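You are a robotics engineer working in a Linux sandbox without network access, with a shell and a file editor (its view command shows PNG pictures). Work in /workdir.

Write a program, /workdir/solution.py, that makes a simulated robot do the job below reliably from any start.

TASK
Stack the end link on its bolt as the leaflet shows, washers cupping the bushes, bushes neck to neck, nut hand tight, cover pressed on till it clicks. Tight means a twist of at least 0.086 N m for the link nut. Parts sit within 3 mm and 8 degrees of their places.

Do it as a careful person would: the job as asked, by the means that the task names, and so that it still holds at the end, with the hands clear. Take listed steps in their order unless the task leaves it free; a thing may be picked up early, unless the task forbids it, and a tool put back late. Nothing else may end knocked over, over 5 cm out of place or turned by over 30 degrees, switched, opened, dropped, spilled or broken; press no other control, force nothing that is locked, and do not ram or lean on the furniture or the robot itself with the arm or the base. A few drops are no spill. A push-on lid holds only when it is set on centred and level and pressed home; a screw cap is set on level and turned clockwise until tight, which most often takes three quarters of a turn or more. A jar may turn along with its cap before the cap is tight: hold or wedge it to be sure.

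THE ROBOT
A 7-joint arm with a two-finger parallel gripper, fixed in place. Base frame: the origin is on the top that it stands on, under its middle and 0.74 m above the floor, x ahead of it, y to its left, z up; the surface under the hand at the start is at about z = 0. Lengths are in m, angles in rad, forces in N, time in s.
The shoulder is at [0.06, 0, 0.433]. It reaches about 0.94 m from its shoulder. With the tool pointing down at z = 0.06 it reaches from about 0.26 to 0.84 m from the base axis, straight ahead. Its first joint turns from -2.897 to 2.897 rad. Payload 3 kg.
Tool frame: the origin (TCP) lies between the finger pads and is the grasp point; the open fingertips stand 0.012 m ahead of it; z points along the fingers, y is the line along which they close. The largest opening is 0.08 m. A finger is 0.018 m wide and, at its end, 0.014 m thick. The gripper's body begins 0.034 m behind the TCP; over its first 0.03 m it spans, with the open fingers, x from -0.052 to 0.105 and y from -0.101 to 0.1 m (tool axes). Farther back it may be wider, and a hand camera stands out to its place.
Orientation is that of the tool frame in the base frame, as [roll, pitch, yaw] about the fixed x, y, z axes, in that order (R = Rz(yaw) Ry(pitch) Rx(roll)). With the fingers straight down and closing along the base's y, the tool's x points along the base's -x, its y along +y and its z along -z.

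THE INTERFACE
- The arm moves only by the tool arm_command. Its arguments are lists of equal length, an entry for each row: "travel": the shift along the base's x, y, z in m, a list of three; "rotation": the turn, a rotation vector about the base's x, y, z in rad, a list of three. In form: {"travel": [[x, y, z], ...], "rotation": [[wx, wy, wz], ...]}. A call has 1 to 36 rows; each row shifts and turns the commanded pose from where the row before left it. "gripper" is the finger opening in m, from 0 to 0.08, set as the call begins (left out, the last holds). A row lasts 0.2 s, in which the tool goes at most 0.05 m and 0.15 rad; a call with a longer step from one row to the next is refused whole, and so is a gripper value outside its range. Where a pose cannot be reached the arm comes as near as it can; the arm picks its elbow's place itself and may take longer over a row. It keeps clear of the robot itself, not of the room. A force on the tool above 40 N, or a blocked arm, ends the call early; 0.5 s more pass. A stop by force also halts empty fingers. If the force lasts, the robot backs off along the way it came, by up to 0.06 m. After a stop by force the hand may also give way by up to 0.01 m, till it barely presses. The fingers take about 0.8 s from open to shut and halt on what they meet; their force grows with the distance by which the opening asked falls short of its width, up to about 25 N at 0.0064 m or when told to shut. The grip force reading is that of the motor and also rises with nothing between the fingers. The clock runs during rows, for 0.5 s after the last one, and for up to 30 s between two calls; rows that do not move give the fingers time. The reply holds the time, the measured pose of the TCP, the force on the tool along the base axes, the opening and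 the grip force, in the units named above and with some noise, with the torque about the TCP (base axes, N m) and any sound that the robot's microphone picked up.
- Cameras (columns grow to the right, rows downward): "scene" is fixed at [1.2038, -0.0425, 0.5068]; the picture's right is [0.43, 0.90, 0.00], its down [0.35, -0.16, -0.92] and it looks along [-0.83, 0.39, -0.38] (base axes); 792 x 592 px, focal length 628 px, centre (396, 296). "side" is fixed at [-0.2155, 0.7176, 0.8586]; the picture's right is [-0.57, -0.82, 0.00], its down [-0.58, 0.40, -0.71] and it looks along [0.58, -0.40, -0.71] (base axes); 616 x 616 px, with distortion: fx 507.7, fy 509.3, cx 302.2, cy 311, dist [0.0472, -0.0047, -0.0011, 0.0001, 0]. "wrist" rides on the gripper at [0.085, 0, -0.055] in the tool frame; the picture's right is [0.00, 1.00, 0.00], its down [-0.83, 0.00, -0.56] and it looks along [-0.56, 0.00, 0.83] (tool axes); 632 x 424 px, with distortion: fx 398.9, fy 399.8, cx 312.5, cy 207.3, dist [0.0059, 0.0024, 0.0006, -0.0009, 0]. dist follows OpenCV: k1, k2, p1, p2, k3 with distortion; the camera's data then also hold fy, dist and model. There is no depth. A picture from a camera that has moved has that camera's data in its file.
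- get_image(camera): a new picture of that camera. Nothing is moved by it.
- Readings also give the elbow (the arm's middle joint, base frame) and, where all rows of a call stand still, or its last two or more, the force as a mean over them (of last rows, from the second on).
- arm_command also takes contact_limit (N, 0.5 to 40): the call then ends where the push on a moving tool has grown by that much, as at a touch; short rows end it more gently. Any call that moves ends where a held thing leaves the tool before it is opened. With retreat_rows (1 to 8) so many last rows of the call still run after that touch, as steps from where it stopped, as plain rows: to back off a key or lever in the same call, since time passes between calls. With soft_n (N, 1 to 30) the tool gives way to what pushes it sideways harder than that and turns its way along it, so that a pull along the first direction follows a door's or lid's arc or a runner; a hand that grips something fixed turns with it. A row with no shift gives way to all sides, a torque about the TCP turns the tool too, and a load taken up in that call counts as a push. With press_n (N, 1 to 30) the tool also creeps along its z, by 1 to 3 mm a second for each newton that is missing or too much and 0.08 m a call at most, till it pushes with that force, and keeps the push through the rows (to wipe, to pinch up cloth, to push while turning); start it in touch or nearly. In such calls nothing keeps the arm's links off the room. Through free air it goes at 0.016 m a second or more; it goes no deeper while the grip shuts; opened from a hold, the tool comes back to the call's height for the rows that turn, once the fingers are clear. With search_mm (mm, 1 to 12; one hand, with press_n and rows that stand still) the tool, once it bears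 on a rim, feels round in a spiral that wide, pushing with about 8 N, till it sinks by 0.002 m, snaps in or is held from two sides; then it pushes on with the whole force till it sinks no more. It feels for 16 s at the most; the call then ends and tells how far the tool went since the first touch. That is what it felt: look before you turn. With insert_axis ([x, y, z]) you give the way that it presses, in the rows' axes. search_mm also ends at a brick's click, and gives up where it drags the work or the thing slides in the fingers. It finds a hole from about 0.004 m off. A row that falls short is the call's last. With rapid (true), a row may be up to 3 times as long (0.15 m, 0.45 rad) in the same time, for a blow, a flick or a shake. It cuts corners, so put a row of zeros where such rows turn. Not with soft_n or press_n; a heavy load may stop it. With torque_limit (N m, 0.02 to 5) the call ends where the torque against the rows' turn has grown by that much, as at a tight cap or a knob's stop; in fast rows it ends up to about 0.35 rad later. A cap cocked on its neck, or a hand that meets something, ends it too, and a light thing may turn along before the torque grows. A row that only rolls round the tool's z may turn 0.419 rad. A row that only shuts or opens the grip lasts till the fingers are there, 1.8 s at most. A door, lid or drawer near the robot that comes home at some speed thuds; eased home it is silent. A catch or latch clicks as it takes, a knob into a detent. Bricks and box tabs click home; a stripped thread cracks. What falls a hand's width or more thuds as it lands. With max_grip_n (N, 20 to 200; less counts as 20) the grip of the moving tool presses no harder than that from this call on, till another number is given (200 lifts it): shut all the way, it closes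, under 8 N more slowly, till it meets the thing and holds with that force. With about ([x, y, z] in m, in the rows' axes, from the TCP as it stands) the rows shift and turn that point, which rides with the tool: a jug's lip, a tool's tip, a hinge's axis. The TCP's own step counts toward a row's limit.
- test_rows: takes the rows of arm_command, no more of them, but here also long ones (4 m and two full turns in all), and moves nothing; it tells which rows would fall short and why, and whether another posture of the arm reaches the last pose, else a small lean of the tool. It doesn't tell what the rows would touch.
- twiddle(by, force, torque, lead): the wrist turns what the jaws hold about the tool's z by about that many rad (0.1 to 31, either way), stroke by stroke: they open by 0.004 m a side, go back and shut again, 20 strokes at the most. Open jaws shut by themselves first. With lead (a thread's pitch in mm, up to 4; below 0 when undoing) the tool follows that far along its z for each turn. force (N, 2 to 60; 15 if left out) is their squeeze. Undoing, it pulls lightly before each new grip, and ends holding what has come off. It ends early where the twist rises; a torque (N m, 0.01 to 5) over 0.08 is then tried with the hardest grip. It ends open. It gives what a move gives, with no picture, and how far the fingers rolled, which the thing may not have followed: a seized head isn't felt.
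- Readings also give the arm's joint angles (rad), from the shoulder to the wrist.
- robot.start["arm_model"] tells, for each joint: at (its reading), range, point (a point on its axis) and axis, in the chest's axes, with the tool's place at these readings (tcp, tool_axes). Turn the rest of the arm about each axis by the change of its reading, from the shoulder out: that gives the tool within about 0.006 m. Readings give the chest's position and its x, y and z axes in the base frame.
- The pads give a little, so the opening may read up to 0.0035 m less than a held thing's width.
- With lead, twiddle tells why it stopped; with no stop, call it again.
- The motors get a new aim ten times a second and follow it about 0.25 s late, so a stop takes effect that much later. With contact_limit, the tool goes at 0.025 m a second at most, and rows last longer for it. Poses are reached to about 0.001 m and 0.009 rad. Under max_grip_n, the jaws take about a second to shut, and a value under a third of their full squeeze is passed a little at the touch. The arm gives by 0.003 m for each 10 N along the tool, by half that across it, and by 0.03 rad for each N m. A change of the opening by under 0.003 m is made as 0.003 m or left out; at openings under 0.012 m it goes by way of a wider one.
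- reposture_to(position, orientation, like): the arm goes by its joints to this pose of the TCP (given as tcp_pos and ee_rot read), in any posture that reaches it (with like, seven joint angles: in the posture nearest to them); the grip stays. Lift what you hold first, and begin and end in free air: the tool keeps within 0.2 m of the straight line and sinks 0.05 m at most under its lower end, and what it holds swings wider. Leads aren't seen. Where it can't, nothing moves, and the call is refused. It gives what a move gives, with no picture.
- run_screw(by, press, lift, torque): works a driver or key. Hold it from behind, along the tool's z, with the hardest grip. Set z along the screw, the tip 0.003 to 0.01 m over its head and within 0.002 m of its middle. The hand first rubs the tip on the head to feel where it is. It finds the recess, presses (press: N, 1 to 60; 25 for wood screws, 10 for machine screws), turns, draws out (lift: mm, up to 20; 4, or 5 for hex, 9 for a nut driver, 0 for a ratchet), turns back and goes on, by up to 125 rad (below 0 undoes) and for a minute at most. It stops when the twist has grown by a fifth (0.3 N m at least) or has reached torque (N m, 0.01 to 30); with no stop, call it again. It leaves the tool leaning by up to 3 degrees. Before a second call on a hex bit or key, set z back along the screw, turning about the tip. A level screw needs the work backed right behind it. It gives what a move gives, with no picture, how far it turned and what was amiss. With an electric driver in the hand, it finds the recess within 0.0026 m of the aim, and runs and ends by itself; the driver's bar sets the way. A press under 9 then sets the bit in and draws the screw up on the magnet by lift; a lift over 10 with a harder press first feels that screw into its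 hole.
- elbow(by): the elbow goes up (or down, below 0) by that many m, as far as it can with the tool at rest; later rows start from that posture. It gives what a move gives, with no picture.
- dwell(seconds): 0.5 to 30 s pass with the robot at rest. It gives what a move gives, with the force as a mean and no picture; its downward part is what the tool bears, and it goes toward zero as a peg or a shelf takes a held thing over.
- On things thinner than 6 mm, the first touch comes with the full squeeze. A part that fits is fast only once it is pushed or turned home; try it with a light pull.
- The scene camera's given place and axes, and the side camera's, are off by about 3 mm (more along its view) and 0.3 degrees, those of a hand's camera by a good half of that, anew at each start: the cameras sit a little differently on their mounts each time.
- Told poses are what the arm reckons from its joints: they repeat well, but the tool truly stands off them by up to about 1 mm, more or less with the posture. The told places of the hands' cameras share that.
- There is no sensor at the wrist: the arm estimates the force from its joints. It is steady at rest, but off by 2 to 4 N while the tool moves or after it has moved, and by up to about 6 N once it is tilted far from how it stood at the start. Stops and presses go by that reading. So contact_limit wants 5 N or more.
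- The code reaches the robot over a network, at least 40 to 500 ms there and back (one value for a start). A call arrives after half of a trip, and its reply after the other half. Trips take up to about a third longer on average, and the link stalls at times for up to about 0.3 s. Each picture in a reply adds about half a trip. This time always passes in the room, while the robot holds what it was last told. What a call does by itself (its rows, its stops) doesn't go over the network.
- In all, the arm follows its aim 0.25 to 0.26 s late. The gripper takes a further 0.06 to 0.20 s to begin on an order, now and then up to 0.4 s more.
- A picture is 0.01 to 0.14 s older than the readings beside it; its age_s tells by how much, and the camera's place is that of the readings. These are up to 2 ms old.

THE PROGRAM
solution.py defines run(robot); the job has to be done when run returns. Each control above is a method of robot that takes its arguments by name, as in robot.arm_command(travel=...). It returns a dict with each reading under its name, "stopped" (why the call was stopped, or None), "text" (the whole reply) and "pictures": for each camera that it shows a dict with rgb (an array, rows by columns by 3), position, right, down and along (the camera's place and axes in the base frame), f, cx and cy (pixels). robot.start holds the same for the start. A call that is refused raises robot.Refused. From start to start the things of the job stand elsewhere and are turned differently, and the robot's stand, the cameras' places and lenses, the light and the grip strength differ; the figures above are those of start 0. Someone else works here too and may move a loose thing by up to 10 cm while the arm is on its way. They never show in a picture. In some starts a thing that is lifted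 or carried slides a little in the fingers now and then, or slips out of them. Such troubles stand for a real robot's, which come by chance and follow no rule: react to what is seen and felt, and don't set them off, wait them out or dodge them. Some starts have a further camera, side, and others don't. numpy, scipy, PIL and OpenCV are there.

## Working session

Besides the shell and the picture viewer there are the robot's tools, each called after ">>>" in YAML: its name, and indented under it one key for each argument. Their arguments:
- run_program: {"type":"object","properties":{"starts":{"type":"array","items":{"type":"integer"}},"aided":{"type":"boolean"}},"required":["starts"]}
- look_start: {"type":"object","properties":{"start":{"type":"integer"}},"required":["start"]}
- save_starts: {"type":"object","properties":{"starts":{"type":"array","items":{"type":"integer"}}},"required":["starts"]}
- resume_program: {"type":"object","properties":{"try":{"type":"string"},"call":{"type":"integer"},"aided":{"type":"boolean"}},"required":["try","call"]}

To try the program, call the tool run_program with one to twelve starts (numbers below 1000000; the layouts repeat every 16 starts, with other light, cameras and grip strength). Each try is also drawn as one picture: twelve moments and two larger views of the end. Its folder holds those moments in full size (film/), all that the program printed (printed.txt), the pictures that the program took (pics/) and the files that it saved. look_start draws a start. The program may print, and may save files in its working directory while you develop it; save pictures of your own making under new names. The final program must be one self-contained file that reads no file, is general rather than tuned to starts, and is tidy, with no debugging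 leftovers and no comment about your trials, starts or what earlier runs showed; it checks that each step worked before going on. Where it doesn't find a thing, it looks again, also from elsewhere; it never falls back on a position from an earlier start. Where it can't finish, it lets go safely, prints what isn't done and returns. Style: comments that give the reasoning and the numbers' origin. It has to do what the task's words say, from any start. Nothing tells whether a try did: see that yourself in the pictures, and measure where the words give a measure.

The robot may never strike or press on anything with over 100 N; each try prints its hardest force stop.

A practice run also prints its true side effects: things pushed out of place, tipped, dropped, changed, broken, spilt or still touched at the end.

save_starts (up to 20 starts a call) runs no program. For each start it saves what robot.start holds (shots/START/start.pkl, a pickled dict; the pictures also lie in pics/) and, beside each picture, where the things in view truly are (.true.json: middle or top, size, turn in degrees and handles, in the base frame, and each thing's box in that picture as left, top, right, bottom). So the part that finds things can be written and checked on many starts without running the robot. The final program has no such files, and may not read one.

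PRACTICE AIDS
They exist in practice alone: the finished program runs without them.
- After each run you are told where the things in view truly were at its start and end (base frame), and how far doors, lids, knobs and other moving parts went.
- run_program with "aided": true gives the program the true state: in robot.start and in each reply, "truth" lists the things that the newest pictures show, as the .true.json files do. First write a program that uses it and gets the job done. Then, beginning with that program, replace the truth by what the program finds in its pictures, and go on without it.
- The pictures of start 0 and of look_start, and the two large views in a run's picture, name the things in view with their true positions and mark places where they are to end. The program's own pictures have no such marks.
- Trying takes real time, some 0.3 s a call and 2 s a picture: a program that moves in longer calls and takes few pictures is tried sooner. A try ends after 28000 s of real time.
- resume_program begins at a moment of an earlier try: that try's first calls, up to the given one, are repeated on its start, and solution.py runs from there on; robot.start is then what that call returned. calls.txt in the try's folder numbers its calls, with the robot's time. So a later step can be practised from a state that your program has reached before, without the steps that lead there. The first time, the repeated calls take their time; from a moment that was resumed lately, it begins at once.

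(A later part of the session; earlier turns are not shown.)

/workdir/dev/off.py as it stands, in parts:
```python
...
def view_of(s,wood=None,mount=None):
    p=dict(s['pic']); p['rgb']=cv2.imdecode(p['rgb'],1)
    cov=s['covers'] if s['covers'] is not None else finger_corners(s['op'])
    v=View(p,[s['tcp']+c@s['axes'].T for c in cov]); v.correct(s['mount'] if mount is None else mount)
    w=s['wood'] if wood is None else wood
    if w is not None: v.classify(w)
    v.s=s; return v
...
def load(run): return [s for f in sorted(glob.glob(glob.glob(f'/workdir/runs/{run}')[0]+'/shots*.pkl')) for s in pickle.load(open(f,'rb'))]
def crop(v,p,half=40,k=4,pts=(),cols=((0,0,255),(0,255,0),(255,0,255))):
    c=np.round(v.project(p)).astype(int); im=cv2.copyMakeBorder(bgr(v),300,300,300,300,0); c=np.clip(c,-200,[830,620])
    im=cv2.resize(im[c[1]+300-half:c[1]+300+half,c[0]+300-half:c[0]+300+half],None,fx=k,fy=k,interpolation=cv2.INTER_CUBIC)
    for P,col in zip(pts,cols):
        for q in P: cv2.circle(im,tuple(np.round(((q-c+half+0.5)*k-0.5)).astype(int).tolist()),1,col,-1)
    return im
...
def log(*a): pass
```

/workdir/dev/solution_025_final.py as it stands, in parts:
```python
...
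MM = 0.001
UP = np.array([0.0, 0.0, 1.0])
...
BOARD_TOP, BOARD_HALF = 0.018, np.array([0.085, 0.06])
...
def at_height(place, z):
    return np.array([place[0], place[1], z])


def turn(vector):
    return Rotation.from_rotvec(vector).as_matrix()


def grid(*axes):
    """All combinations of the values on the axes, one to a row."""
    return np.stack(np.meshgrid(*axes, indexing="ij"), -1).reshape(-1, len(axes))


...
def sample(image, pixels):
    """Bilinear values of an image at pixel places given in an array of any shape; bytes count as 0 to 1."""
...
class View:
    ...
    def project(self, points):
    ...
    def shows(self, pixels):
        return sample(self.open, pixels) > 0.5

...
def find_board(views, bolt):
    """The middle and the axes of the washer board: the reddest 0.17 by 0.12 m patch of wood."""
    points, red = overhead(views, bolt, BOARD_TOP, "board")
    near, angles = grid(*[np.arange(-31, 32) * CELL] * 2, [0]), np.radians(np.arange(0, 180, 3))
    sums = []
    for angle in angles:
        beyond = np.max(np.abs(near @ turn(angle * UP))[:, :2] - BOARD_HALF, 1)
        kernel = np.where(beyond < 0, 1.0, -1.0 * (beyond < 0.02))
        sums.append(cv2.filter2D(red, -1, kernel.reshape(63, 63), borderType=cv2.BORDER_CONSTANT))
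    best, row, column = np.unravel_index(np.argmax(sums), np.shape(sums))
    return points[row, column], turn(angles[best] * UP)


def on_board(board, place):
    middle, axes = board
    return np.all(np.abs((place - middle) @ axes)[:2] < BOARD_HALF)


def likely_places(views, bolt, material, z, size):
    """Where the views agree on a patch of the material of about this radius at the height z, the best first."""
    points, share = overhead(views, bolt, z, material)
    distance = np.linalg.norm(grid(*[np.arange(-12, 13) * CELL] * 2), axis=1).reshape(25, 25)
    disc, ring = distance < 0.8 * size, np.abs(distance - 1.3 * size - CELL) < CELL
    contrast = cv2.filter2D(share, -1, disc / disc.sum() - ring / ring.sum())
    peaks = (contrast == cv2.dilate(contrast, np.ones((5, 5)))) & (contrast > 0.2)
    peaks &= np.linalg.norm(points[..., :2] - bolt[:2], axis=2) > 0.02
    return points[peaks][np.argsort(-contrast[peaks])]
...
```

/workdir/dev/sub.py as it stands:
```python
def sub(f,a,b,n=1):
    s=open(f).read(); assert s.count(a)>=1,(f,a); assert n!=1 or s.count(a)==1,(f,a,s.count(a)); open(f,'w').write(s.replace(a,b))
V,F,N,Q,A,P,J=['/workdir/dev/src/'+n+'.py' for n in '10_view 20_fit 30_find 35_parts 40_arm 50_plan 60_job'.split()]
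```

View /workdir/runs/025_start182/film.png

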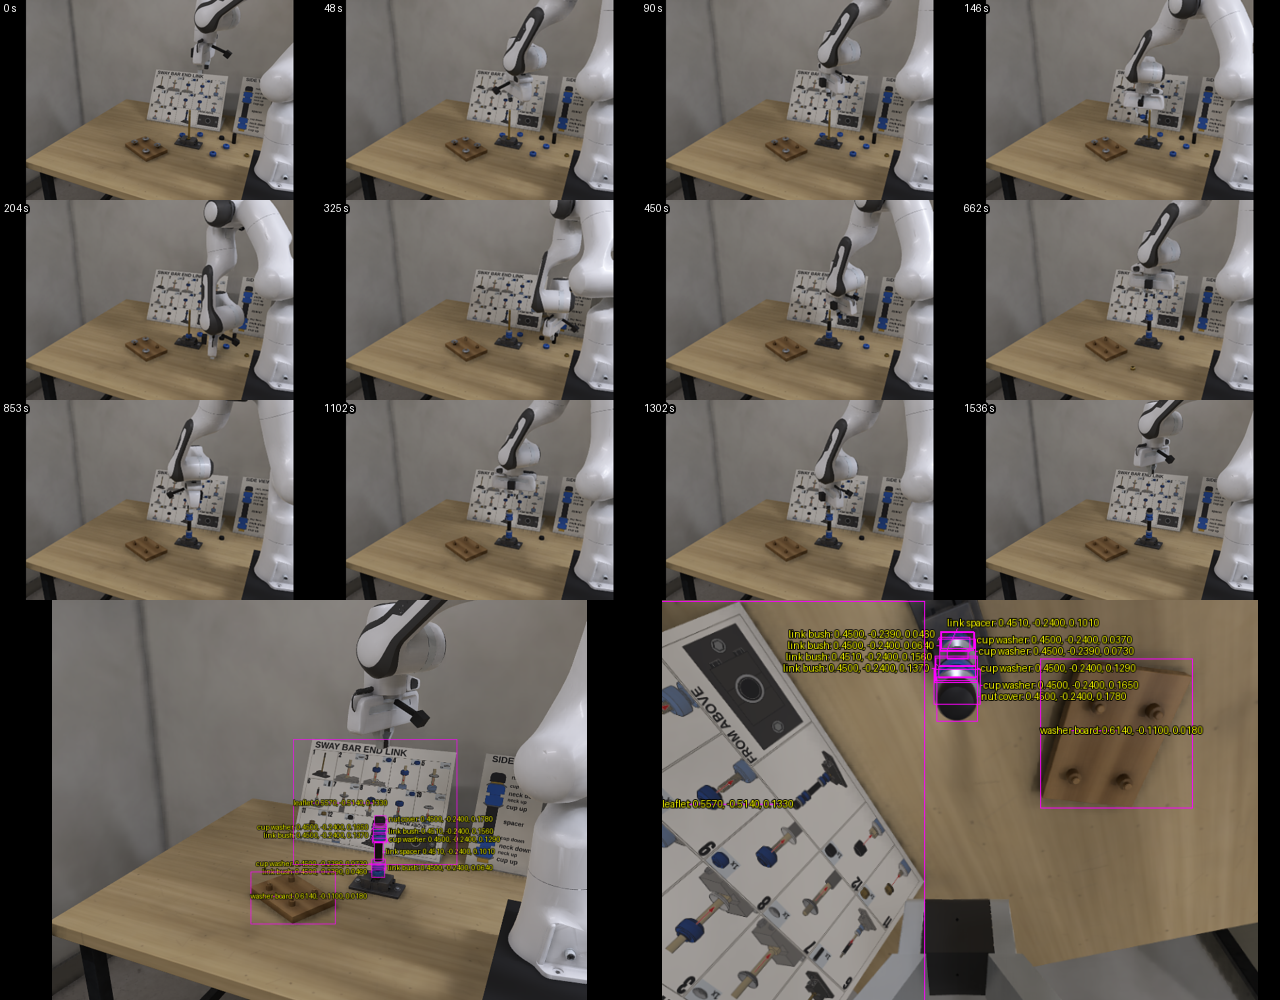

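```bash
cd /workdir && awk '/DROP cover/{f=1} f{print} /FAILED/{if(f)exit}' runs/024_start168/log.txt | grep -v "^\[[0-9]*\]     \(bush\|washer\|spacer\|nut\)" | cut -c1-260 | head -90
```

```text
[116] DROP cover [ 0.353 -0.288  0.25 ] 0.047 783.4
[116] SETBACK the cover slipped out by the hook 786.8
[123] survey [ 0.683 -0.266  0.018] [[[0.189, -0.541], [0.063, -0.446]], [[0.691, -0.492], [0.275, -0.492]]]
[123]     cover [ 0.251 -0.317  0.01 ] [0. 0. 1.] 0.99 1.83
[123]     cover [ 0.511 -0.187  0.006] [0.73  0.529 0.433] 0.78 1.36
[123]     cover [ 0.495 -0.167  0.01 ] [0.743 0.54  0.395] 0.78 1.30
[123] plan cover 1 [ 0.251 -0.317  0.01 ] twist 0.8 lean 0.00 gap 26 [141. 130. 116. 104.  95.  91.  91.] 807.1
[124] look 1 cover [ 251.88 -316.26    7.66] [ 0.93  0.68 -2.82] [-0. -0. -1.] 0.93 1.82
[125] look 2 cover [ 251.77 -316.24    8.16] [-0.102  0.02   0.502] [-0. -0. -1.] 0.94 1.67
[125] SETBACK this cover lies upside down 846.1
[125] plan cover 1 [ 0.511 -0.187  0.006] twist 2.8 lean 0.00 gap 9 [114.  94.  76.  60.  48.  45.  45.] 846.1
[126] look 1 cover [ 511.38 -188.37    6.7 ] [-0.09 -1.83  0.52] [ 0.821  0.563 -0.098] 0.77 0.62
[127] look 2 cover [ 511.01 -189.39    7.94] [-0.36 -1.02  1.23] [-0.825 -0.565  0.034] 0.78 0.78
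[127] replan twist 1.0 lean 0.30 gap -2
[127] SETBACK the cover has to be taken another way 866.2
[127] plan cover 1 [ 0.495 -0.167  0.01 ] twist -0.5 lean 0.00 gap 11 [115.  95.  76.  61.  49.  46.  46.] 866.2
[128] look 1 cover [ 493.19 -164.48   10.35] [-1.68  2.37  0.21] [-0.793 -0.6   -0.104] 0.81 0.87
[129] look 2 cover [ 493.88 -165.47    7.11] [ 0.69 -0.99 -3.24] [ 0.11 -0.39 -0.91] 0.59 0.61
[129] SETBACK no cover is where one was seen 889.3
[129] plan cover 1 [ 0.511 -0.189  0.008] twist 1.0 lean 0.20 gap 13 [100.  82.  66.  50.  36.  29.  29.] 889.3
[130] look 1 cover [ 510.48 -187.29    8.98] [-0.53  2.1   1.05] [0.723 0.511 0.465] 0.77 1.43
[131] look 2 cover [ 505.19 -190.42   14.01] [-5.29 -3.12  5.03] [-0.537 -0.398 -0.744] 0.78 0.66
[131] replan twist 0.9 lean 0.20 gap 16
[131] reply 914.1 [ 505.9 -190.1   30.4] None stopped in row 12: the force on the tool changed by as much as was asked; the commanded pose now lies on the r [-1.4, -3.8, 3.6] 0.036
[131] reply 915.2 [ 506.  -190.3   30.3] None stopped in row 3: the force on the tool changed by as much as was asked; the commanded pose now lies on the ro [0.3, -3.5, 4.1] 0.036
[131] SETBACK the arm was stopped going down to the cover 915.2
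[131] plan cover 1 [ 0.505 -0.19   0.014] twist 0.8 lean 0.40 gap 15 [84. 68. 53. 40. 35. 35. 35.] 915.2
[132] look 1 cover [ 506.17 -188.88   15.42] [0.98 1.54 1.4 ] [0.672 0.481 0.564] 0.73 0.92
[133] look 2 cover [ 505.48 -189.15   15.69] [-0.695 -0.268  0.274] [0.646 0.46  0.609] 0.68 0.61
[133] replan twist 1.0 lean -0.40 gap 21
[133] SETBACK the cover has to be taken another way 934.1
[133] plan cover 1 [ 0.505 -0.189  0.016] twist 1.0 lean -0.40 gap 21 [142. 134. 118. 101.  87.  77.  72.] 934.1
[134] look 1 cover [ 509.16 -187.74   15.04] [ 3.68  1.41 -0.65] [0.766 0.559 0.316] 0.79 1.35
[135] look 2 cover [ 510.05 -187.41   11.79] [ 0.89  0.33 -3.25] [0.769 0.558 0.311] 0.79 1.19
[135] replan twist 1.0 lean -0.40 gap 21
[135] reply 957.5 [ 509.1 -187.3   32.7] None stopped in row 11: the force on the tool changed by as much as was asked; the commanded pose now lies on the r [1.9, -3.4, 3.3] 0.036
[135] reply 958.6 [ 510.3 -187.6   32.1] None stopped in row 3: the force on the tool changed by as much as was asked; the commanded pose now lies on the ro [0.2, -3.2, 5.0] 0.036
[135] SETBACK the arm was stopped going down to the cover 958.6
[135] plan cover 1 [ 0.252 -0.316  0.008] twist 0.8 lean 0.50 gap 27 [139. 130. 124. 122. 122. 115.  95.] 958.6
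[136] look 1 cover [ 252.68 -316.57    6.77] [ 0.91 -0.33 -1.39] [-0. -0. -1.] 0.96 1.88
[137] look 2 cover [ 251.83 -316.29    7.81] [-0.85  0.28  1.05] [-0. -0. -1.] 0.98 1.67
[137] replan twist 0.8 lean 0.50 gap 27
[138] look 3 cover [ 252.03 -316.38    7.63] [ 0.198 -0.096 -0.188] [-0. -0. -1.] 0.98 1.51
[138] gripped 0.0249 24.6 [4.6  0.   9.65] level -2.64 [0.7, -2.8, 3.2]
[139] put down [ 0.467 -0.022  0.053] twist 0.0 lean -1.50 level -2.64 gap 45
[140] plan cover 1 [ 0.51  -0.187  0.012] twist 1.0 lean -0.60 gap 14 [147. 138. 133. 124. 110. 100.  93.] 1011.9
[141] look 1 cover [ 510.   -187.86   10.94] [-0.055 -0.457 -0.848] [0.79  0.573 0.216] 0.79 1.01
[142] look 2 cover [ 510.51 -187.77    8.83] [ 0.51  0.1  -2.11] [0.777 0.562 0.283] 0.80 0.95
[142] replan twist 1.0 lean -0.60 gap 14
[142] reply 1036.3 [ 510.2 -187.4   33. ] None stopped in row 10: the force on the tool changed by as much as was asked; the commanded pose now lies on the r [-1.0, -4.7, 6.5] 0.0357
[142] reply 1037.4 [ 510.5 -187.4   33. ] None stopped in row 2: the force on the tool changed by as much as was asked; the commanded pose now lies on the ro [0.1, -3.4, 4.6] 0.0357
[142] SETBACK the arm was stopped going down to the cover 1037.4
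[142] plan cover 1 [ 0.511 -0.188  0.009] twist 1.0 lean -0.80 gap 6 [148. 139. 133. 130. 129. 114.  93.] 1037.4
[143] look 1 cover [ 511.71 -186.6     7.22] [ 1.2   1.17 -1.6 ] [0.787 0.577 0.218] 0.79 1.01
[144] look 2 cover [ 510.82 -186.85    9.25] [-0.89 -0.25  2.02] [0.82  0.572 0.021] 0.79 0.78
[144] replan twist 1.0 lean -0.80 gap 6
[144] reply 1060.2 [ 511.1 -187.3   32.8] None stopped in row 11: the force on the tool changed by as much as was asked; the commanded pose now lies on the r [0.4, -3.5, 4.9] 0.0357
[144] reply 1061.2 [ 511.4 -188.    32.9] None stopped in row 2: the force on the tool changed by as much as was asked; the commanded pose now lies on the ro [1.1, -2.9, 5.5] 0.0357
[144] SETBACK the arm was stopped going down to the cover 1061.2
[144] plan cover 1 [ 0.511 -0.187  0.009] twist 1.0 lean -0.60 gap 14 [148. 139. 134. 125. 111. 101.  94.] 1061.2
[145] look 1 cover [ 510.75 -187.1    10.05] [-0.076 -0.247  0.8  ] [0.823 0.555 0.12 ] 0.83 0.80
[146] look 2 cover [ 511.53 -186.58    9.92] [ 0.786  0.52  -0.129] [0.771 0.562 0.301] 0.81 0.97
[146] replan twist 1.0 lean -0.60 gap 14
[146] reply 1084.2 [ 511.9 -186.3   33. ] None stopped in row 10: the force on the tool changed by as much as was asked; the commanded pose now lies on the r [1.4, -2.4, 5.4] 0.0357
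[146] reply 1085.2 [ 512.  -185.8   33. ] None stopped in row 2: the force on the tool changed by as much as was asked; the commanded pose now lies on the ro [0.6, -3.8, 4.6] 0.0357
[146] SETBACK the arm was stopped going down to the cover 1085.2
[146] plan cover 1 [ 0.512 -0.187  0.01 ] twist 1.0 lean -0.40 gap 21 [148. 139. 122. 106.  93.  83.  78.] 1085.2
[147] look 1 cover [ 510.36 -185.95    9.5 ] [-1.17  0.62 -0.42] [0.77  0.566 0.295] 0.79 1.39
[148] look 2 cover [ 510.45 -185.97    8.73] [ 0.089 -0.016 -0.775] [0.777 0.564 0.281] 0.79 1.10
[148] replan twist 1.0 lean -0.40 gap 21
[148] reply 1108.1 [ 510.4 -185.4   31.8] None stopped in row 11: the force on the tool changed by as much as was asked; the commanded pose now lies on the r [-0.7, -3.6, 3.6] 0.0357
[148] reply 1109.2 [ 510.8 -185.4   31.7] None stopped in row 3: the force on the tool changed by as much as was asked; the commanded pose now lies on the ro [-1.2, -2.3, 3.8] 0.0357
[148] SETBACK the arm was stopped going down to the cover 1109.2
[148] plan cover 1 [ 0.51  -0.186  0.009] twist 1.0 lean -0.80 gap 6 [149. 140. 134. 131. 130. 114.  93.] 1109.2
[149] look 1 cover [ 511.05 -185.51    7.06] [ 0.61  0.46 -1.67] [0.793 0.574 0.202] 0.79 1.07
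[150] look 2 cover [ 510.65 -185.51    6.52] [-0.406  0.004 -0.536] [0.801 0.572 0.175] 0.79 0.81
[150] replan twist 1.0 lean -0.80 gap 6
[150] reply 1132.4 [ 510.9 -185.8   33. ] None stopped in row 11: the force on the tool changed by as much as was asked; the commanded pose now lies on the r [-1.3, -3.2, 5.9] 0.0357
[150] reply 1133.5 [ 511.9 -186.2   32.9] None stopped in row 3: the force on the tool changed by as much as was asked; the commanded pose now lies on the ro [1.4, -4.6, 7.0] 0.0357
[150] SETBACK the arm was stopped going down to the cover 1133.5
[150] plan cover 1 [ 0.511 -0.186  0.007] twist 1.0 lean -0.20 gap 27 [139. 120. 103.  87.  75.  66.  58.] 1133.5
[151] look 1 cover [ 509.84 -185.58    9.24] [-0.81 -0.07  2.72] [0.764 0.54  0.353] 0.77 1.58
[152] look 2 cover [ 510.47 -185.21    8.42] [ 0.632  0.377 -0.824] [0.742 0.539 0.398] 0.78 1.12
[152] replan twist 1.0 lean -0.20 gap 27
[152] reply 1156.8 [ 509.9 -184.9   30.7] None stopped in row 11: the force on the tool changed by as much as was asked; the commanded pose now lies on the r [2.4, -3.9, 2.3] 0.0357
[152] reply 1158.0 [ 510.1 -184.4   30.7] None stopped in row 3: the force on the tool changed by as much as was asked; the commanded pose now lies on the ro [-0.3, -3.8, 4.5] 0.0357
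[152] SETBACK the arm was stopped going down to the cover 1158.0
[152] plan cover 1 [ 0.51  -0.185  0.008] twist 1.0 lean 0.00 gap 30 [120. 101.  84.  70.  57.  46.  41.] 1158.0
[153] look 1 cover [ 509.32 -184.93    9.29] [-1.15  0.27  0.87] [0.743 0.535 0.402] 0.73 1.53
[154] look 2 cover [ 510.2  -184.49    8.26] [ 0.89  0.44 -1.03] [0.705 0.508 0.495] 0.75 0.86
```

```bash
cd /workdir && awk '/DROP spacer/{f=1} f{print}' runs/024_start170/log.txt | grep -v "^\[[0-9]*\]     \(bush\|washer\|cover\|nut\)" | cut -c1-230 | head -90; cat dev/sh.py
```

```text
[215] DROP spacer [0.468 0.218 0.25 ] 0.039 1273.2
[215] SETBACK the spacer slipped out by the hook 1277.2
[222] gone washer [0.337 0.185 0.033] 1.98
[222] survey [0.288 0.172 0.018] [[[0.703, 0.455], [0.854, 0.384]], [[0.104, 0.431], [0.524, 0.393]]]
[222]     spacer [0.337 0.152 0.024] [-0.95 -0.31  0.02] 0.67 0.84
[229] survey [0.288 0.168 0.018] [[[0.703, 0.455], [0.854, 0.384]], [[0.104, 0.431], [0.524, 0.393]]]
[229]     spacer [0.338 0.152 0.025] [-0.96 -0.29  0.04] 0.64 1.01
[236] survey [0.288 0.172 0.018] [[[0.703, 0.455], [0.854, 0.384]], [[0.104, 0.431], [0.524, 0.393]]]
[236]     spacer [0.338 0.152 0.025] [-0.96 -0.29  0.04] 0.64 1.01
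[243] survey [0.288 0.176 0.018] [[[0.703, 0.455], [0.854, 0.384]], [[0.104, 0.431], [0.524, 0.393]]]
[243]     spacer [0.338 0.152 0.025] [-0.96 -0.29  0.04] 0.64 1.01
[250] survey [0.288 0.168 0.018] [[[0.703, 0.455], [0.854, 0.384]], [[0.104, 0.431], [0.524, 0.393]]]
[250]     spacer [0.338 0.153 0.027] [-0.95 -0.3   0.02] 0.82 1.01
[250] plan spacer 0 [0.338 0.153 0.027] twist 0.4 lean -0.50 gap 3 [140. 129. 121. 113. 105.  95.  76.] 1429.0
[251] look 1 spacer [339.83 153.5   25.96] [ 1.36  0.71 -1.06] [-0.95 -0.29 -0.08] 0.64 1.39
[252] look 2 spacer [340.11 153.55  25.8 ] [ 0.274  0.051 -0.164] [-0.95 -0.29 -0.07] 0.66 1.60
[252] replan twist 3.1 lean 0.60 gap -2
[252] SETBACK the spacer has to be taken another way 1462.7
[252] plan spacer 0 [0.34  0.154 0.026] twist 3.1 lean 0.60 gap -2 [91. 75. 63. 55. 54. 54. 55.] 1462.7
[253] look 1 spacer [336.1  151.74  24.78] [-4.   -1.81 -1.02] [ 0.96  0.28 -0.06] 0.00 0.95
[254] look 2 spacer [339.32 153.23  28.33] [-0.78 -0.32  2.53] [-0.95 -0.3  -0.  ] 0.27 1.16
[254] SETBACK no spacer is where one was seen 1487.5
[261] survey [0.288 0.172 0.018] [[[0.703, 0.455], [0.854, 0.384]], [[0.104, 0.431], [0.524, 0.393]]]
[268] survey [0.288 0.168 0.018] [[[0.703, 0.455], [0.854, 0.384]], [[0.104, 0.431], [0.524, 0.393]]]
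[268]     spacer [0.339 0.153 0.026] [0.95 0.3  0.  ] 0.65 1.27
[268] plan spacer 0 [0.339 0.153 0.026] twist 0.4 lean -0.60 gap 3 [135. 125. 115. 105.  97.  90.  76.] 1544.3
[269] look 1 spacer [340.02 153.36  25.14] [ 1.06  0.54 -0.6 ] [-0.95 -0.3  -0.02] 0.63 1.43
[270] look 2 spacer [339.4  153.03  27.95] [-0.61 -0.32  2.81] [0.95 0.3  0.03] 0.62 1.36
[270] replan twist -0.1 lean -0.60 gap -2
[270] reply 1578.8 [338.8 153.3  40.9] None stopped in row 15: the force on the tool changed by as much as was asked; the commanded pose now lies on the r [1.4, -0.4, 1.6] 0.03
[270] reply 1580.3 [339.1 153.4  41.3] None stopped in row 2: the force on the tool changed by as much as was asked; the commanded pose now lies on the ro [0.5, -1.6, 3.0] 0.03
[270] SETBACK the arm was stopped going down to the spacer 1580.3
[270] plan spacer 0 [0.339 0.153 0.028] twist 3.1 lean 0.40 gap -2 [102.  87.  74.  63.  57.  56.  56.] 1580.3
[271] look 1 spacer [337.06 152.28  25.71] [-2.34 -0.75 -2.25] [ 0.96  0.29 -0.03] 0.59 1.09
[272] look 2 spacer [336.75 152.13  25.29] [-0.317 -0.147 -0.411] [ 0.96  0.28 -0.07] 0.64 0.79
[272] replan twist 2.9 lean 0.40 gap -2
[272] reply 1610.4 [335.9 151.5  51.2] None stopped in row 12: the force on the tool changed by as much as was asked; the commanded pose now lies on the r [1.2, -2.0, 1.8] 0.03
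[272] reply 1612.0 [335.7 151.9  44.9] None stopped in row 4: the force on the tool changed by as much as was asked; the commanded pose now lies on the ro [0.6, -1.8, 2.6] 0.03
[272] SETBACK the arm was stopped going down to the spacer 1612.0
[272] plan spacer 0 [0.337 0.152 0.025] twist 2.9 lean 0.60 gap -2 [95. 80. 69. 62. 61. 61. 62.] 1612.0
[273] look 1 spacer [334.73 153.29  23.28] [-2.02  1.16 -2.02] [-0.96 -0.28  0.09] 0.00 1.02
[274] look 2 spacer [338.12 154.38  27.3 ] [1.37 2.25 2.01] [-0.96 -0.29  0.02] 0.38 1.00
[274] SETBACK no spacer is where one was seen 1633.0
[281] survey [0.288 0.172 0.018] [[[0.703, 0.455], [0.854, 0.384]], [[0.104, 0.431], [0.524, 0.393]]]
[288] survey [0.288 0.168 0.018] [[[0.703, 0.455], [0.854, 0.384]], [[0.104, 0.431], [0.524, 0.393]]]
[288]     spacer [0.339 0.154 0.026] [-0.96 -0.29  0.01] 0.63 1.29
[288] plan spacer 0 [0.339 0.154 0.026] twist 0.4 lean -0.50 gap 4 [139. 129. 120. 112. 104.  95.  76.] 1688.3
[289] look 1 spacer [340.08 154.8   24.74] [ 1.13  1.   -1.19] [-0.96 -0.28 -0.05] 0.58 1.51
[290] look 2 spacer [339.88 154.56  26.09] [-0.2  -0.24  1.35] [0.96 0.28 0.06] 0.61 1.56
[290] replan twist 0.0 lean -0.60 gap -1
[290] SETBACK the spacer has to be taken another way 1716.8
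[290] plan spacer 0 [0.34  0.155 0.026] twist 0.0 lean -0.60 gap -1 [134. 123. 112. 102.  93.  85.  74.] 1716.8
[291] look 1 spacer [340.34 154.61  24.37] [ 0.45  0.04 -1.72] [-0.96 -0.28 -0.09] 0.56 1.19
[292] look 2 spacer [340.56 154.58  24.91] [ 0.224 -0.023  0.54 ] [-0.95 -0.28 -0.11] 0.53 1.15
[292] replan twist -1.8 lean 0.00 gap -2
[292] SETBACK the spacer has to be taken another way 1738.5
[292] plan spacer 0 [0.341 0.155 0.025] twist -1.8 lean 0.00 gap -2 [126. 110.  96.  84.  75.  70.  69.] 1738.5
[293] look 1 spacer [339.24 154.29  27.06] [-1.32 -0.29  2.15] [0.95 0.31 0.05] 0.57 0.90
[294] look 2 spacer [338.92 154.23  27.05] [-0.319 -0.061 -0.01 ] [0.96 0.29 0.01] 0.60 0.87
[294] replan twist 3.1 lean 0.40 gap -2
[294] SETBACK the spacer has to be taken another way 1764.2
[294] plan spacer 0 [0.339 0.154 0.027] twist 3.1 lean 0.40 gap -2 [102.  87.  74.  63.  57.  56.  57.] 1764.2
[295] look 1 spacer [337.25 153.3   25.04] [-1.68 -0.93 -2.01] [-0.96 -0.27  0.08] 0.56 0.89
[296] look 2 spacer [337.82 153.7   26.6 ] [0.57 0.4  1.56] [ 0.96  0.27 -0.04] 0.61 0.80
[296] replan twist 3.0 lean 0.40 gap -2
[296] reply 1797.1 [337.4 153.9  43.4] None stopped in row 13: the force on the tool changed by as much as was asked; the commanded pose now lies on the r [3.7, -1.5, 0.1] 0.03
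[296] reply 1798.5 [336.8 153.7  42.7] None stopped in row 2: the force on the tool changed by as much as was asked; the commanded pose now lies on the ro [3.0, -1.4, -0.2] 0.03
[296] SETBACK the arm was stopped going down to the spacer 1798.5
[296] plan spacer 0 [0.338 0.154 0.027] twist -0.1 lean 0.00 gap -2 [65. 64. 64. 65. 67. 71. 74.] 1798.5
[297] look 1 spacer [339.95 154.01  26.18] [ 2.13  0.31 -0.42] [-0.96 -0.28 -0.09] 0.63 0.99
[298] look 2 spacer [340.55 154.2   25.82] [ 0.6    0.186 -0.353] [0.96 0.28 0.09] 0.64 0.85
[298] replan twist 0.0 lean -0.60 gap -2
[298] SETBACK the spacer has to be taken another way 1823.8
[298] plan spacer 0 [0.341 0.154 0.026] twist 0.0 lean -0.60 gap -2 [133. 122. 112. 101.  92.  84.  74.] 1823.8
[299] look 1 spacer [340.27 153.88  24.92] [-0.27 -0.31 -0.9 ] [-0.96 -0.28 -0.08] 0.61 1.13
[300] look 2 spacer [340.16 153.91  26.44] [-0.11  0.03  1.52] [0.96 0.28 0.06] 0.58 1.56
[300] replan twist 0.0 lean -0.60 gap -1
[300] reply 1852.1 [340.9 154.6  39.3] None stopped in row 13: the force on the tool changed by as much as was asked; the commanded pose now lies on the r [1.7, 0.0, 1.1] 0.03
[300] reply 1853.4 [341.  154.4  39.3] None stopped in row 1: the force on the tool changed by as much as was asked; the commanded pose now lies on the ro [1.6, -0.8, 0.9] 0.03
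[300] SETBACK the arm was stopped going down to the spacer 1853.4
[300] plan spacer 0 [0.34  0.154 0.026] twist 0.0 lean 0.00 gap -2 [169. 157. 146. 132. 113.  93.  74.] 1853.4
[301] look 1 spacer [340.05 153.96  26.45] [-0.116  0.048  0.016] [-0.96 -0.28 -0.05] 0.61 0.96
[302] look 2 spacer [339.89 153.92  27.4 ] [-0.15 -0.04  0.94] [-0.96 -0.28 -0.05] 0.64 0.77
[302] replan twist 3.1 lean 0.20 gap -2
[302] SETBACK the spacer has to be taken another way 1875.5
[302] plan spacer 0 [0.34  0.154 0.027] twist 3.1 lean 0.20 gap -2 [120. 106.  92.  79.  69.  62.  60.] 1875.5
[303] look 1 spacer [338.51 153.22  25.15] [-1.39 -0.7  -2.25] [-0.96 -0.27  0.1 ] 0.72 0.98
exec(open('/workdir/dev/off.py').read())
S=load(sys.argv[1]); ims=[]
for i in map(int,sys.argv[2:]):
    im=cv2.resize(bgr(view_of(S[i])),None,fx=.66,fy=.66,interpolation=cv2.INTER_AREA); cv2.putText(im,'%d %s'%(i,S[i]['tag']),(4,14),0,.5,(0,255,255)); ims.append(im)
ims+= [ims[0]*0]*(-len(ims)%3)
cv2.imwrite('/workdir/dev/o.png',np.vstack([np.hstack(ims[k:k+3]) for k in range(0,len(ims),3)]))
```

```bash
cd /workdir && python3 dev/sh.py 024_start168 125 126 127 128 130 146 && cp dev/o.png dev/o1.png && python3 dev/sh.py 024_start170 250 251 252 253 269 294 && cp dev/o.png dev/o2.png; grep -n "cover" runs/024_start168/log.txt | head -12 | cut -c1-150
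```

```text
11:[21]     cover [ 0.237 -0.252  0.007] [0. 0. 1.] 0.98 1.43
32:[32]     cover [ 0.237 -0.252  0.007] [0. 0. 1.] 0.98 1.43
52:[44]     cover [ 0.237 -0.252  0.007] [0. 0. 1.] 0.98 1.43
73:[55]     cover [ 0.237 -0.252  0.007] [0. 0. 1.] 0.98 1.43
97:[69]     cover [ 0.237 -0.252  0.007] [0. 0. 1.] 0.98 1.43
122:[83]     cover [ 0.237 -0.252  0.007] [0. 0. 1.] 0.98 1.43
143:[95]     cover [ 0.237 -0.252  0.007] [0. 0. 1.] 0.98 1.43
165:[106]     cover [ 0.237 -0.252  0.007] [0. 0. 1.] 0.98 1.43
182:[112] plan cover 1 [ 0.237 -0.252  0.007] twist 0.8 lean 0.00 gap 42 [64. 61. 59. 59. 61. 65. 69.] 751.8
183:[113] look 1 cover [ 237.66 -251.27    7.89] [0.86 0.28 0.98] [0. 0. 1.] 1.00 1.89
184:[114] look 2 cover [ 237.39 -251.33    8.38] [-0.271 -0.054  0.487] [0. 0. 1.] 1.00 1.79
186:[115] look 3 cover [ 237.47 -251.39    8.22] [ 0.082 -0.066 -0.156] [0. 0. 1.] 1.00 1.55
```

View /workdir/dev/o1.png

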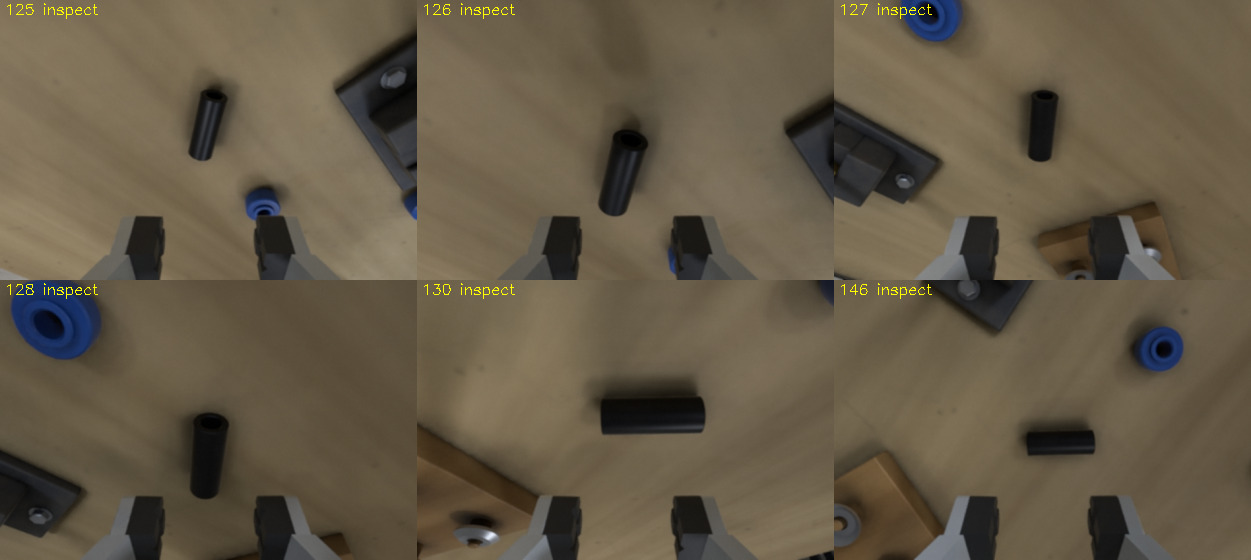

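View /workdir/dev/o2.png

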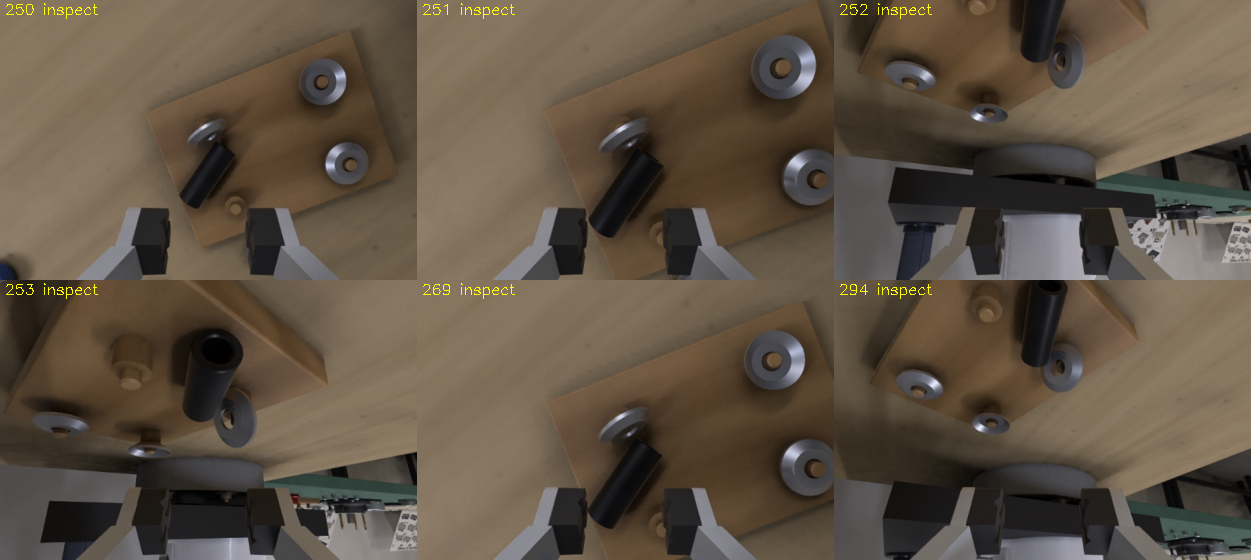

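```bash
cd /workdir && awk '/DROP washer/{f=1} f{print}' runs/024_start166/log.txt | grep -v "^\[[0-9]*\]     \(bush\|spacer\|cover\|nut\)" | cut -c1-150 | sed -n '1,16p'; echo ...; awk '/\[207\] DROP/{f=1} f{print}' runs/024_start166/log.txt | grep -v "^\[[0-9]*\]     \(bush\|spacer\|cover\|nut\)" | cut -c1-150 | sed -n '1,12p'; echo; awk '/\[87\] DROP/{f=1} f{print}' runs/024_start172/log.txt | grep -v "^\[[0-9]*\]     \(bush\|spacer\|cover\|nut\)" | grep -v "washer \[0.\(7\|8\)" | cut -c1-150 | sed -n '1,26p'
cat > dev/t35.py <<'E'
exec(open('/workdir/dev/off.py').read())
rows=[]
for run,idx,p in (('024_start166',range(48,55),(0.596,-0.173,0.014)),('024_start166',range(207,214),(0.526,-0.152,0.003)),('024_start172',range(87,94),(0.546,0.112,0.035))):
    S=load(run); rows.append(np.hstack([crop(view_of(S[i]),np.array(p),half=45,k=2) for i in idx]))
cv2.imwrite('/workdir/dev/o.png',np.vstack(rows))
E
python3 dev/t35.py
```

```text
[48] DROP washer [ 0.516 -0.177  0.251] 0.092 263.5
[48] SETBACK the washer slipped out by the hook 267.2
[55] survey [ 0.606 -0.12   0.018] [[[0.282, -0.452], [0.118, -0.444]], [[0.766, -0.409], [0.342, -0.429]]]
[55]     washer [ 0.525 -0.151 -0.   ] [0. 0. 1.] 1.00 2.03
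[55]     washer [ 0.588 -0.061  0.029] [ 0.  0. -1.] 1.00 1.64
[55]     washer [ 0.64  -0.159  0.028] [ 0.  0. -1.] 1.00 1.55
[55]     washer [ 0.668 -0.102  0.032] [0. 0. 1.] 1.00 1.47
[55] SETBACK the washer can't be reached 287.3
[62] survey [ 0.606 -0.12   0.018] [[[0.282, -0.452], [0.118, -0.444]], [[0.766, -0.409], [0.342, -0.429]]]
[62]     washer [ 0.525 -0.151 -0.   ] [-0. -0.  1.] 1.00 2.02
[62]     washer [ 0.588 -0.061  0.029] [ 0.  0. -1.] 1.00 1.64
[62]     washer [ 0.64  -0.159  0.028] [ 0.  0. -1.] 1.00 1.55
[62]     washer [ 0.668 -0.102  0.032] [0. 0. 1.] 1.00 1.47
[62] SETBACK the washer can't be reached 332.2
[69] survey [ 0.606 -0.12   0.018] [[[0.282, -0.452], [0.118, -0.444]], [[0.766, -0.409], [0.342, -0.429]]]
[69]     washer [ 0.525 -0.151 -0.   ] [ 0. -0.  1.] 1.00 2.02
...
[207] DROP washer [ 0.587 -0.192  0.252] 0.145 1362.3
[207] SETBACK the washer slipped out by the hook 1365.7
[214] survey [ 0.606 -0.12   0.018] [[[0.282, -0.452], [0.118, -0.444]], [[0.766, -0.409], [0.342, -0.429]]]
[214]     washer [ 0.525 -0.151  0.   ] [-0.  0.  1.] 1.00 2.05
[214]     washer [ 0.588 -0.061  0.029] [ 0.  0. -1.] 1.00 1.64
[214]     washer [ 0.668 -0.102  0.032] [0. 0. 1.] 1.00 1.47
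[214]     washer [ 0.595 -0.173  0.011] [-0.418 -0.823  0.384] 0.83 1.78
[214] SETBACK the washer can't be reached 1386.2
[214] SETBACK the washer can't be reached 1386.2
[221] survey [ 0.606 -0.12   0.018] [[[0.282, -0.452], [0.118, -0.444]], [[0.766, -0.409], [0.342, -0.429]]]
[221]     washer [ 0.525 -0.151  0.   ] [ 0. -0.  1.] 1.00 2.09
[221]     washer [ 0.588 -0.061  0.029] [ 0.  0. -1.] 1.00 1.64

[87] DROP washer [0.56  0.124 0.251] 0.039 579.4
[87] SETBACK the washer slipped out by the hook 582.9
[94] survey [0.775 0.241 0.018] [[[0.513, -0.189], [0.387, -0.287]], [[0.9, 0.201], [0.599, -0.103]]]
[94]     washer [ 0.492  0.27  -0.001] [ 0. -0. -1.] 1.00 1.90
[94]     washer [ 0.513 -0.199  0.01 ] [ 0.27 -0.94 -0.23] 0.57 0.29
[101] survey [0.779 0.241 0.018] [[[0.513, -0.189], [0.387, -0.287]], [[0.9, 0.201], [0.599, -0.103]]]
[101]     washer [ 0.492  0.27  -0.001] [ 0. -0. -1.] 1.00 1.90
[101]     washer [ 0.513 -0.199  0.01 ] [ 0.27 -0.94 -0.23] 0.57 0.29
[108] survey [0.779 0.241 0.018] [[[0.513, -0.189], [0.387, -0.287]], [[0.9, 0.201], [0.599, -0.103]]]
[108]     washer [ 0.492  0.27  -0.001] [ 0. -0. -1.] 1.00 1.90
[108]     washer [ 0.618 -0.106  0.005] [-0.526 -0.795 -0.301] 0.42 0.61
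[115] survey [0.775 0.245 0.018] [[[0.513, -0.189], [0.387, -0.287]], [[0.9, 0.201], [0.599, -0.103]]]
[115]     washer [ 0.492  0.27  -0.001] [ 0. -0. -1.] 1.00 1.90
[115]     washer [ 0.618 -0.106  0.005] [-0.526 -0.795 -0.301] 0.42 0.61
[122] survey [0.775 0.237 0.018] [[[0.513, -0.189], [0.387, -0.287]], [[0.9, 0.201], [0.599, -0.103]]]
[122]     washer [ 0.492  0.27  -0.001] [ 0. -0. -1.] 1.00 1.90
[122]     washer [ 0.618 -0.106  0.005] [-0.526 -0.795 -0.301] 0.42 0.61
[129] survey [0.775 0.241 0.018] [[[0.513, -0.189], [0.387, -0.287]], [[0.9, 0.201], [0.599, -0.103]]]
[129]     washer [ 0.492  0.27  -0.001] [ 0. -0. -1.] 1.00 1.90
[129]     washer [ 0.513 -0.199  0.011] [ 0.22 -0.94 -0.28] 0.62 0.31
[129] plan washer 1 [ 0.513 -0.199  0.011] twist 2.0 lean -0.70 gap -2 [75. 65. 56. 46. 37. 28. 19.] 825.0
[130] look 1 washer [ 510.15 -199.51   10.11] [-3.15 -0.21 -0.62] [-0.682  0.717 -0.141] 0.50 0.55
[131] look 2 washer [ 515.72 -204.6    12.87] [ 2.42 -5.3   2.14] [-0.457  0.24   0.856] 0.53 0.38
[131] SETBACK no washer is where one was seen 870.8
[138] survey [0.775 0.241 0.018] [[[0.513, -0.189], [0.387, -0.287]], [[0.9, 0.201], [0.599, -0.103]]]
[138]     washer [ 0.492  0.27  -0.001] [ 0. -0. -1.] 1.00 1.90
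```

View /workdir/dev/o.png

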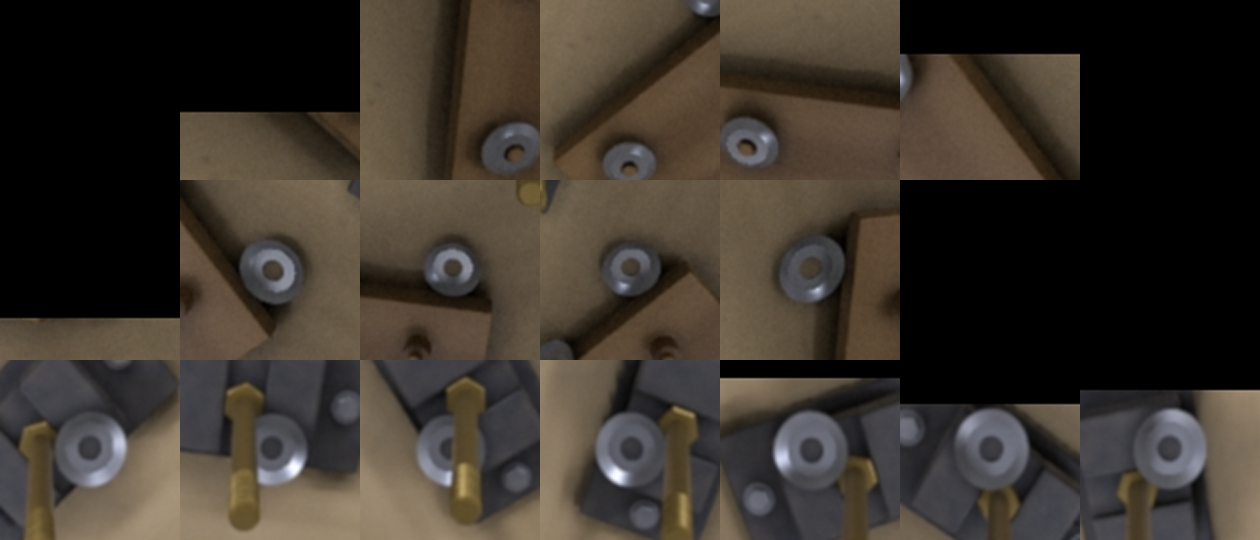

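```bash
cd /workdir && cat > dev/t36.py <<'E'
import glob,re,numpy as np
BOARD={0:(.266,.267,-14),1:(.566,.383,-174),2:(.516,.333,-132),3:(.221,-.374,-19),4:(.785,.282,-160),5:(.274,.303,-28),6:(.614,-.11,153),7:(.608,.227,-140),8:(.6905,-.265,155),9:(.28,.277,17),10:(.285,.168,-17),11:(.681,.328,-168),12:(.783,.2435,-117),13:(.099,.334,-24),14:(.101,.348,-3),15:(.248,.648,-94)}
if __name__=='__main__':
  for d in sorted(glob.glob('/workdir/runs/02[4]_*')+glob.glob('/workdir/runs/018_*')):
    n=int(d.split('start')[1]); t=np.array(BOARD[n%16][:2]); e=[]
    for l in open(d+'/log.txt'):
        m=re.match(r'\[\d+\] survey \[([^\]]*)\]',l)
        if m: e.append(np.linalg.norm(np.array(m[1].split(),float)[:2]-t)*1000)
    print(d[-12:],n%16,np.round(e[:14]).astype(int))
E
python3 dev/t36.py
```

```text
018_start126 14 [9 9 9]
018_start144 0 [4]
018_start145 1 [11 15]
018_start146 2 [10]
018_start147 3 [4 7]
018_start148 4 [4]
018_start149 5 [2 2]
018_start151 7 [6 6 6]
018_start153 9 [6]
018_start158 14 [2 8 8]
024_start160 0 [3 4 4 4 4 4 4 4 4 4 4 4 4 4]
024_start162 2 [14 10 10 10 10 10 10 10 10 10 10 15  6 14]
024_start163 3 [ 4  9  9  9  9  9  9 13  9  9  9  9 13 11]
024_start166 6 [ 7 13 13 13 13 13 13 13 13 13 13 13 13 13]
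024_start168 8 [12  8  8  8  8  8  8  8  8  8  8  9  8  8]
024_start170 10 [5 5 5 3 5 5 5 5 5 5 5 5 5 5]
024_start172 12 [10  8  8  8  8  8  8  5  5  8 10  8  8  8]
024_start174 14 [5 9 9 5 9 9 9 9 9 9 9 9 9 9]
```

```bash
cd /workdir && python3 - <<'E'
exec(open('dev/sub.py').read())
sub(Q,'''    best, row, column = np.unravel_index(np.argmax(sums), np.shape(sums))
    return points[row, column], turn(angles[best] * UP)
''','''    best, row, column = np.unravel_index(np.argmax(sums), np.shape(sums))
    middle, angle = points[row, column], angles[best]
    # Its sides and its shadow are reddish too, which puts that up to 15 mm off; the edges of its top set it right.
    sides = np.repeat([[1, 0, 0], [0, 1, 0], [-1, 0, 0], [0, -1, 0]], 10, 0)
    rim = (sides + np.cross(UP, sides) * np.tile(np.linspace(-0.9, 0.9, 10), 4)[:, None]) * np.r_[BOARD_HALF, 0]
    for step in (3 * MM, MM):
        tries = step * grid(range(-6, 7), range(-6, 7), range(-4, 5))
        middles, angles = middle + tries * [1, 1, 0], angle + tries[:, 2] / BOARD_HALF[0]
        flanks = middles[:, None] + (rim + 0.7 * step * np.array([-sides, sides]))[:, None] @ turn(np.outer(-angles, UP))
        sharpness = 0
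        for view in views:
            pixels = view.project(flanks)
            inside, outside = sample(view.smooth, pixels)
            sharpness = sharpness + np.sum(np.linalg.norm(inside - outside, axis=2) ** 0.5 * view.shows(pixels[0]), 1)
        middle, angle = middles[np.argmax(sharpness)], angles[np.argmax(sharpness)]
    return middle, turn(angle * UP)
''')
E
cat > dev/t37.py <<'E'
exec(open('/workdir/dev/off.py').read())
import re
from t36 import BOARD
for d in sorted(glob.glob('/workdir/runs/02[4]_*')+glob.glob('/workdir/runs/018_*')):
    n=int(d.split('start')[1]); t=BOARD[n%16]; S=load(d.split('/')[-1]); L=open(d+'/log.txt').read().split('\n')
    bolt=at_height(np.array(re.search(r'calibration \[([^\]]*)\]',L[0] if 'calib' in L[0] else '\n'.join(L))[1].split(),float)/1000,0)
    idx=[int(re.match(r'\[(\d+)\]',l)[1]) for l in L if re.match(r'\[\d+\] survey',l)][:3]
    out=[]
    for k,i in enumerate(idx):
        views=[view_of(s,S[idx[0]]['wood'],S[idx[0]]['mount']) for s in S[max(i-(21 if k==0 else 7),0):i]]
        t0=time.time(); m,a=find_board(views,bolt)
        out.append('%4.1f/%4.1f'%(np.linalg.norm(m[:2]-t[:2])*1000,(np.degrees(np.arctan2(a[1,0],a[0,0]))-t[2]+90)%180-90))
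    print(d[-12:],n%16,out,'%.1fs'%(time.time()-t0))
E
python3 dev/t37.py
```

```text
018_start126 14 [' 3.6/ 0.0', ' 2.7/ 0.0', ' 3.6/ 0.0'] 0.3s
018_start144 0 [' 1.0/-0.3'] 0.5s
018_start145 1 [' 0.8/-0.7', ' 0.8/-0.7'] 0.3s
018_start146 2 ['10.6/ 0.4'] 0.5s
018_start147 3 [' 2.4/ 0.3', ' 2.2/-0.3'] 0.3s
018_start148 4 [' 0.6/-0.3'] 0.6s
018_start149 5 [' 2.4/ 0.3', ' 1.5/ 0.3'] 0.3s
018_start151 7 [' 1.0/-0.3', ' 1.0/-0.3', ' 1.8/-0.3'] 0.3s
018_start153 9 [' 1.4/-0.3'] 0.5s
018_start158 14 [' 1.5/-0.7', ' 9.5/-0.7', ' 9.5/ 0.0'] 0.3s
024_start160 0 [' 0.3/-0.3', ' 1.2/-0.3', ' 1.2/-0.3'] 0.3s
024_start162 2 [' 1.7/ 0.4', '10.9/ 0.4', '10.9/ 0.4'] 0.3s
024_start163 3 [' 1.2/-0.3', ' 1.2/-0.3', ' 1.2/-0.3'] 0.3s
024_start166 6 [' 1.3/ 0.3', ' 1.3/ 0.0', ' 1.3/ 0.0'] 0.3s
024_start168 8 [' 3.1/-0.3', ' 2.1/-0.7', ' 2.1/-0.7'] 0.3s
024_start170 10 [' 1.2/-0.0', ' 1.1/ 0.3', ' 1.2/ 0.3'] 0.3s
024_start172 12 [' 2.9/ 0.0', ' 2.9/ 0.0', ' 2.9/ 0.0'] 0.3s
024_start174 14 [' 1.4/ 0.0', ' 2.2/ 0.0', ' 2.2/ 0.0'] 0.3s
```

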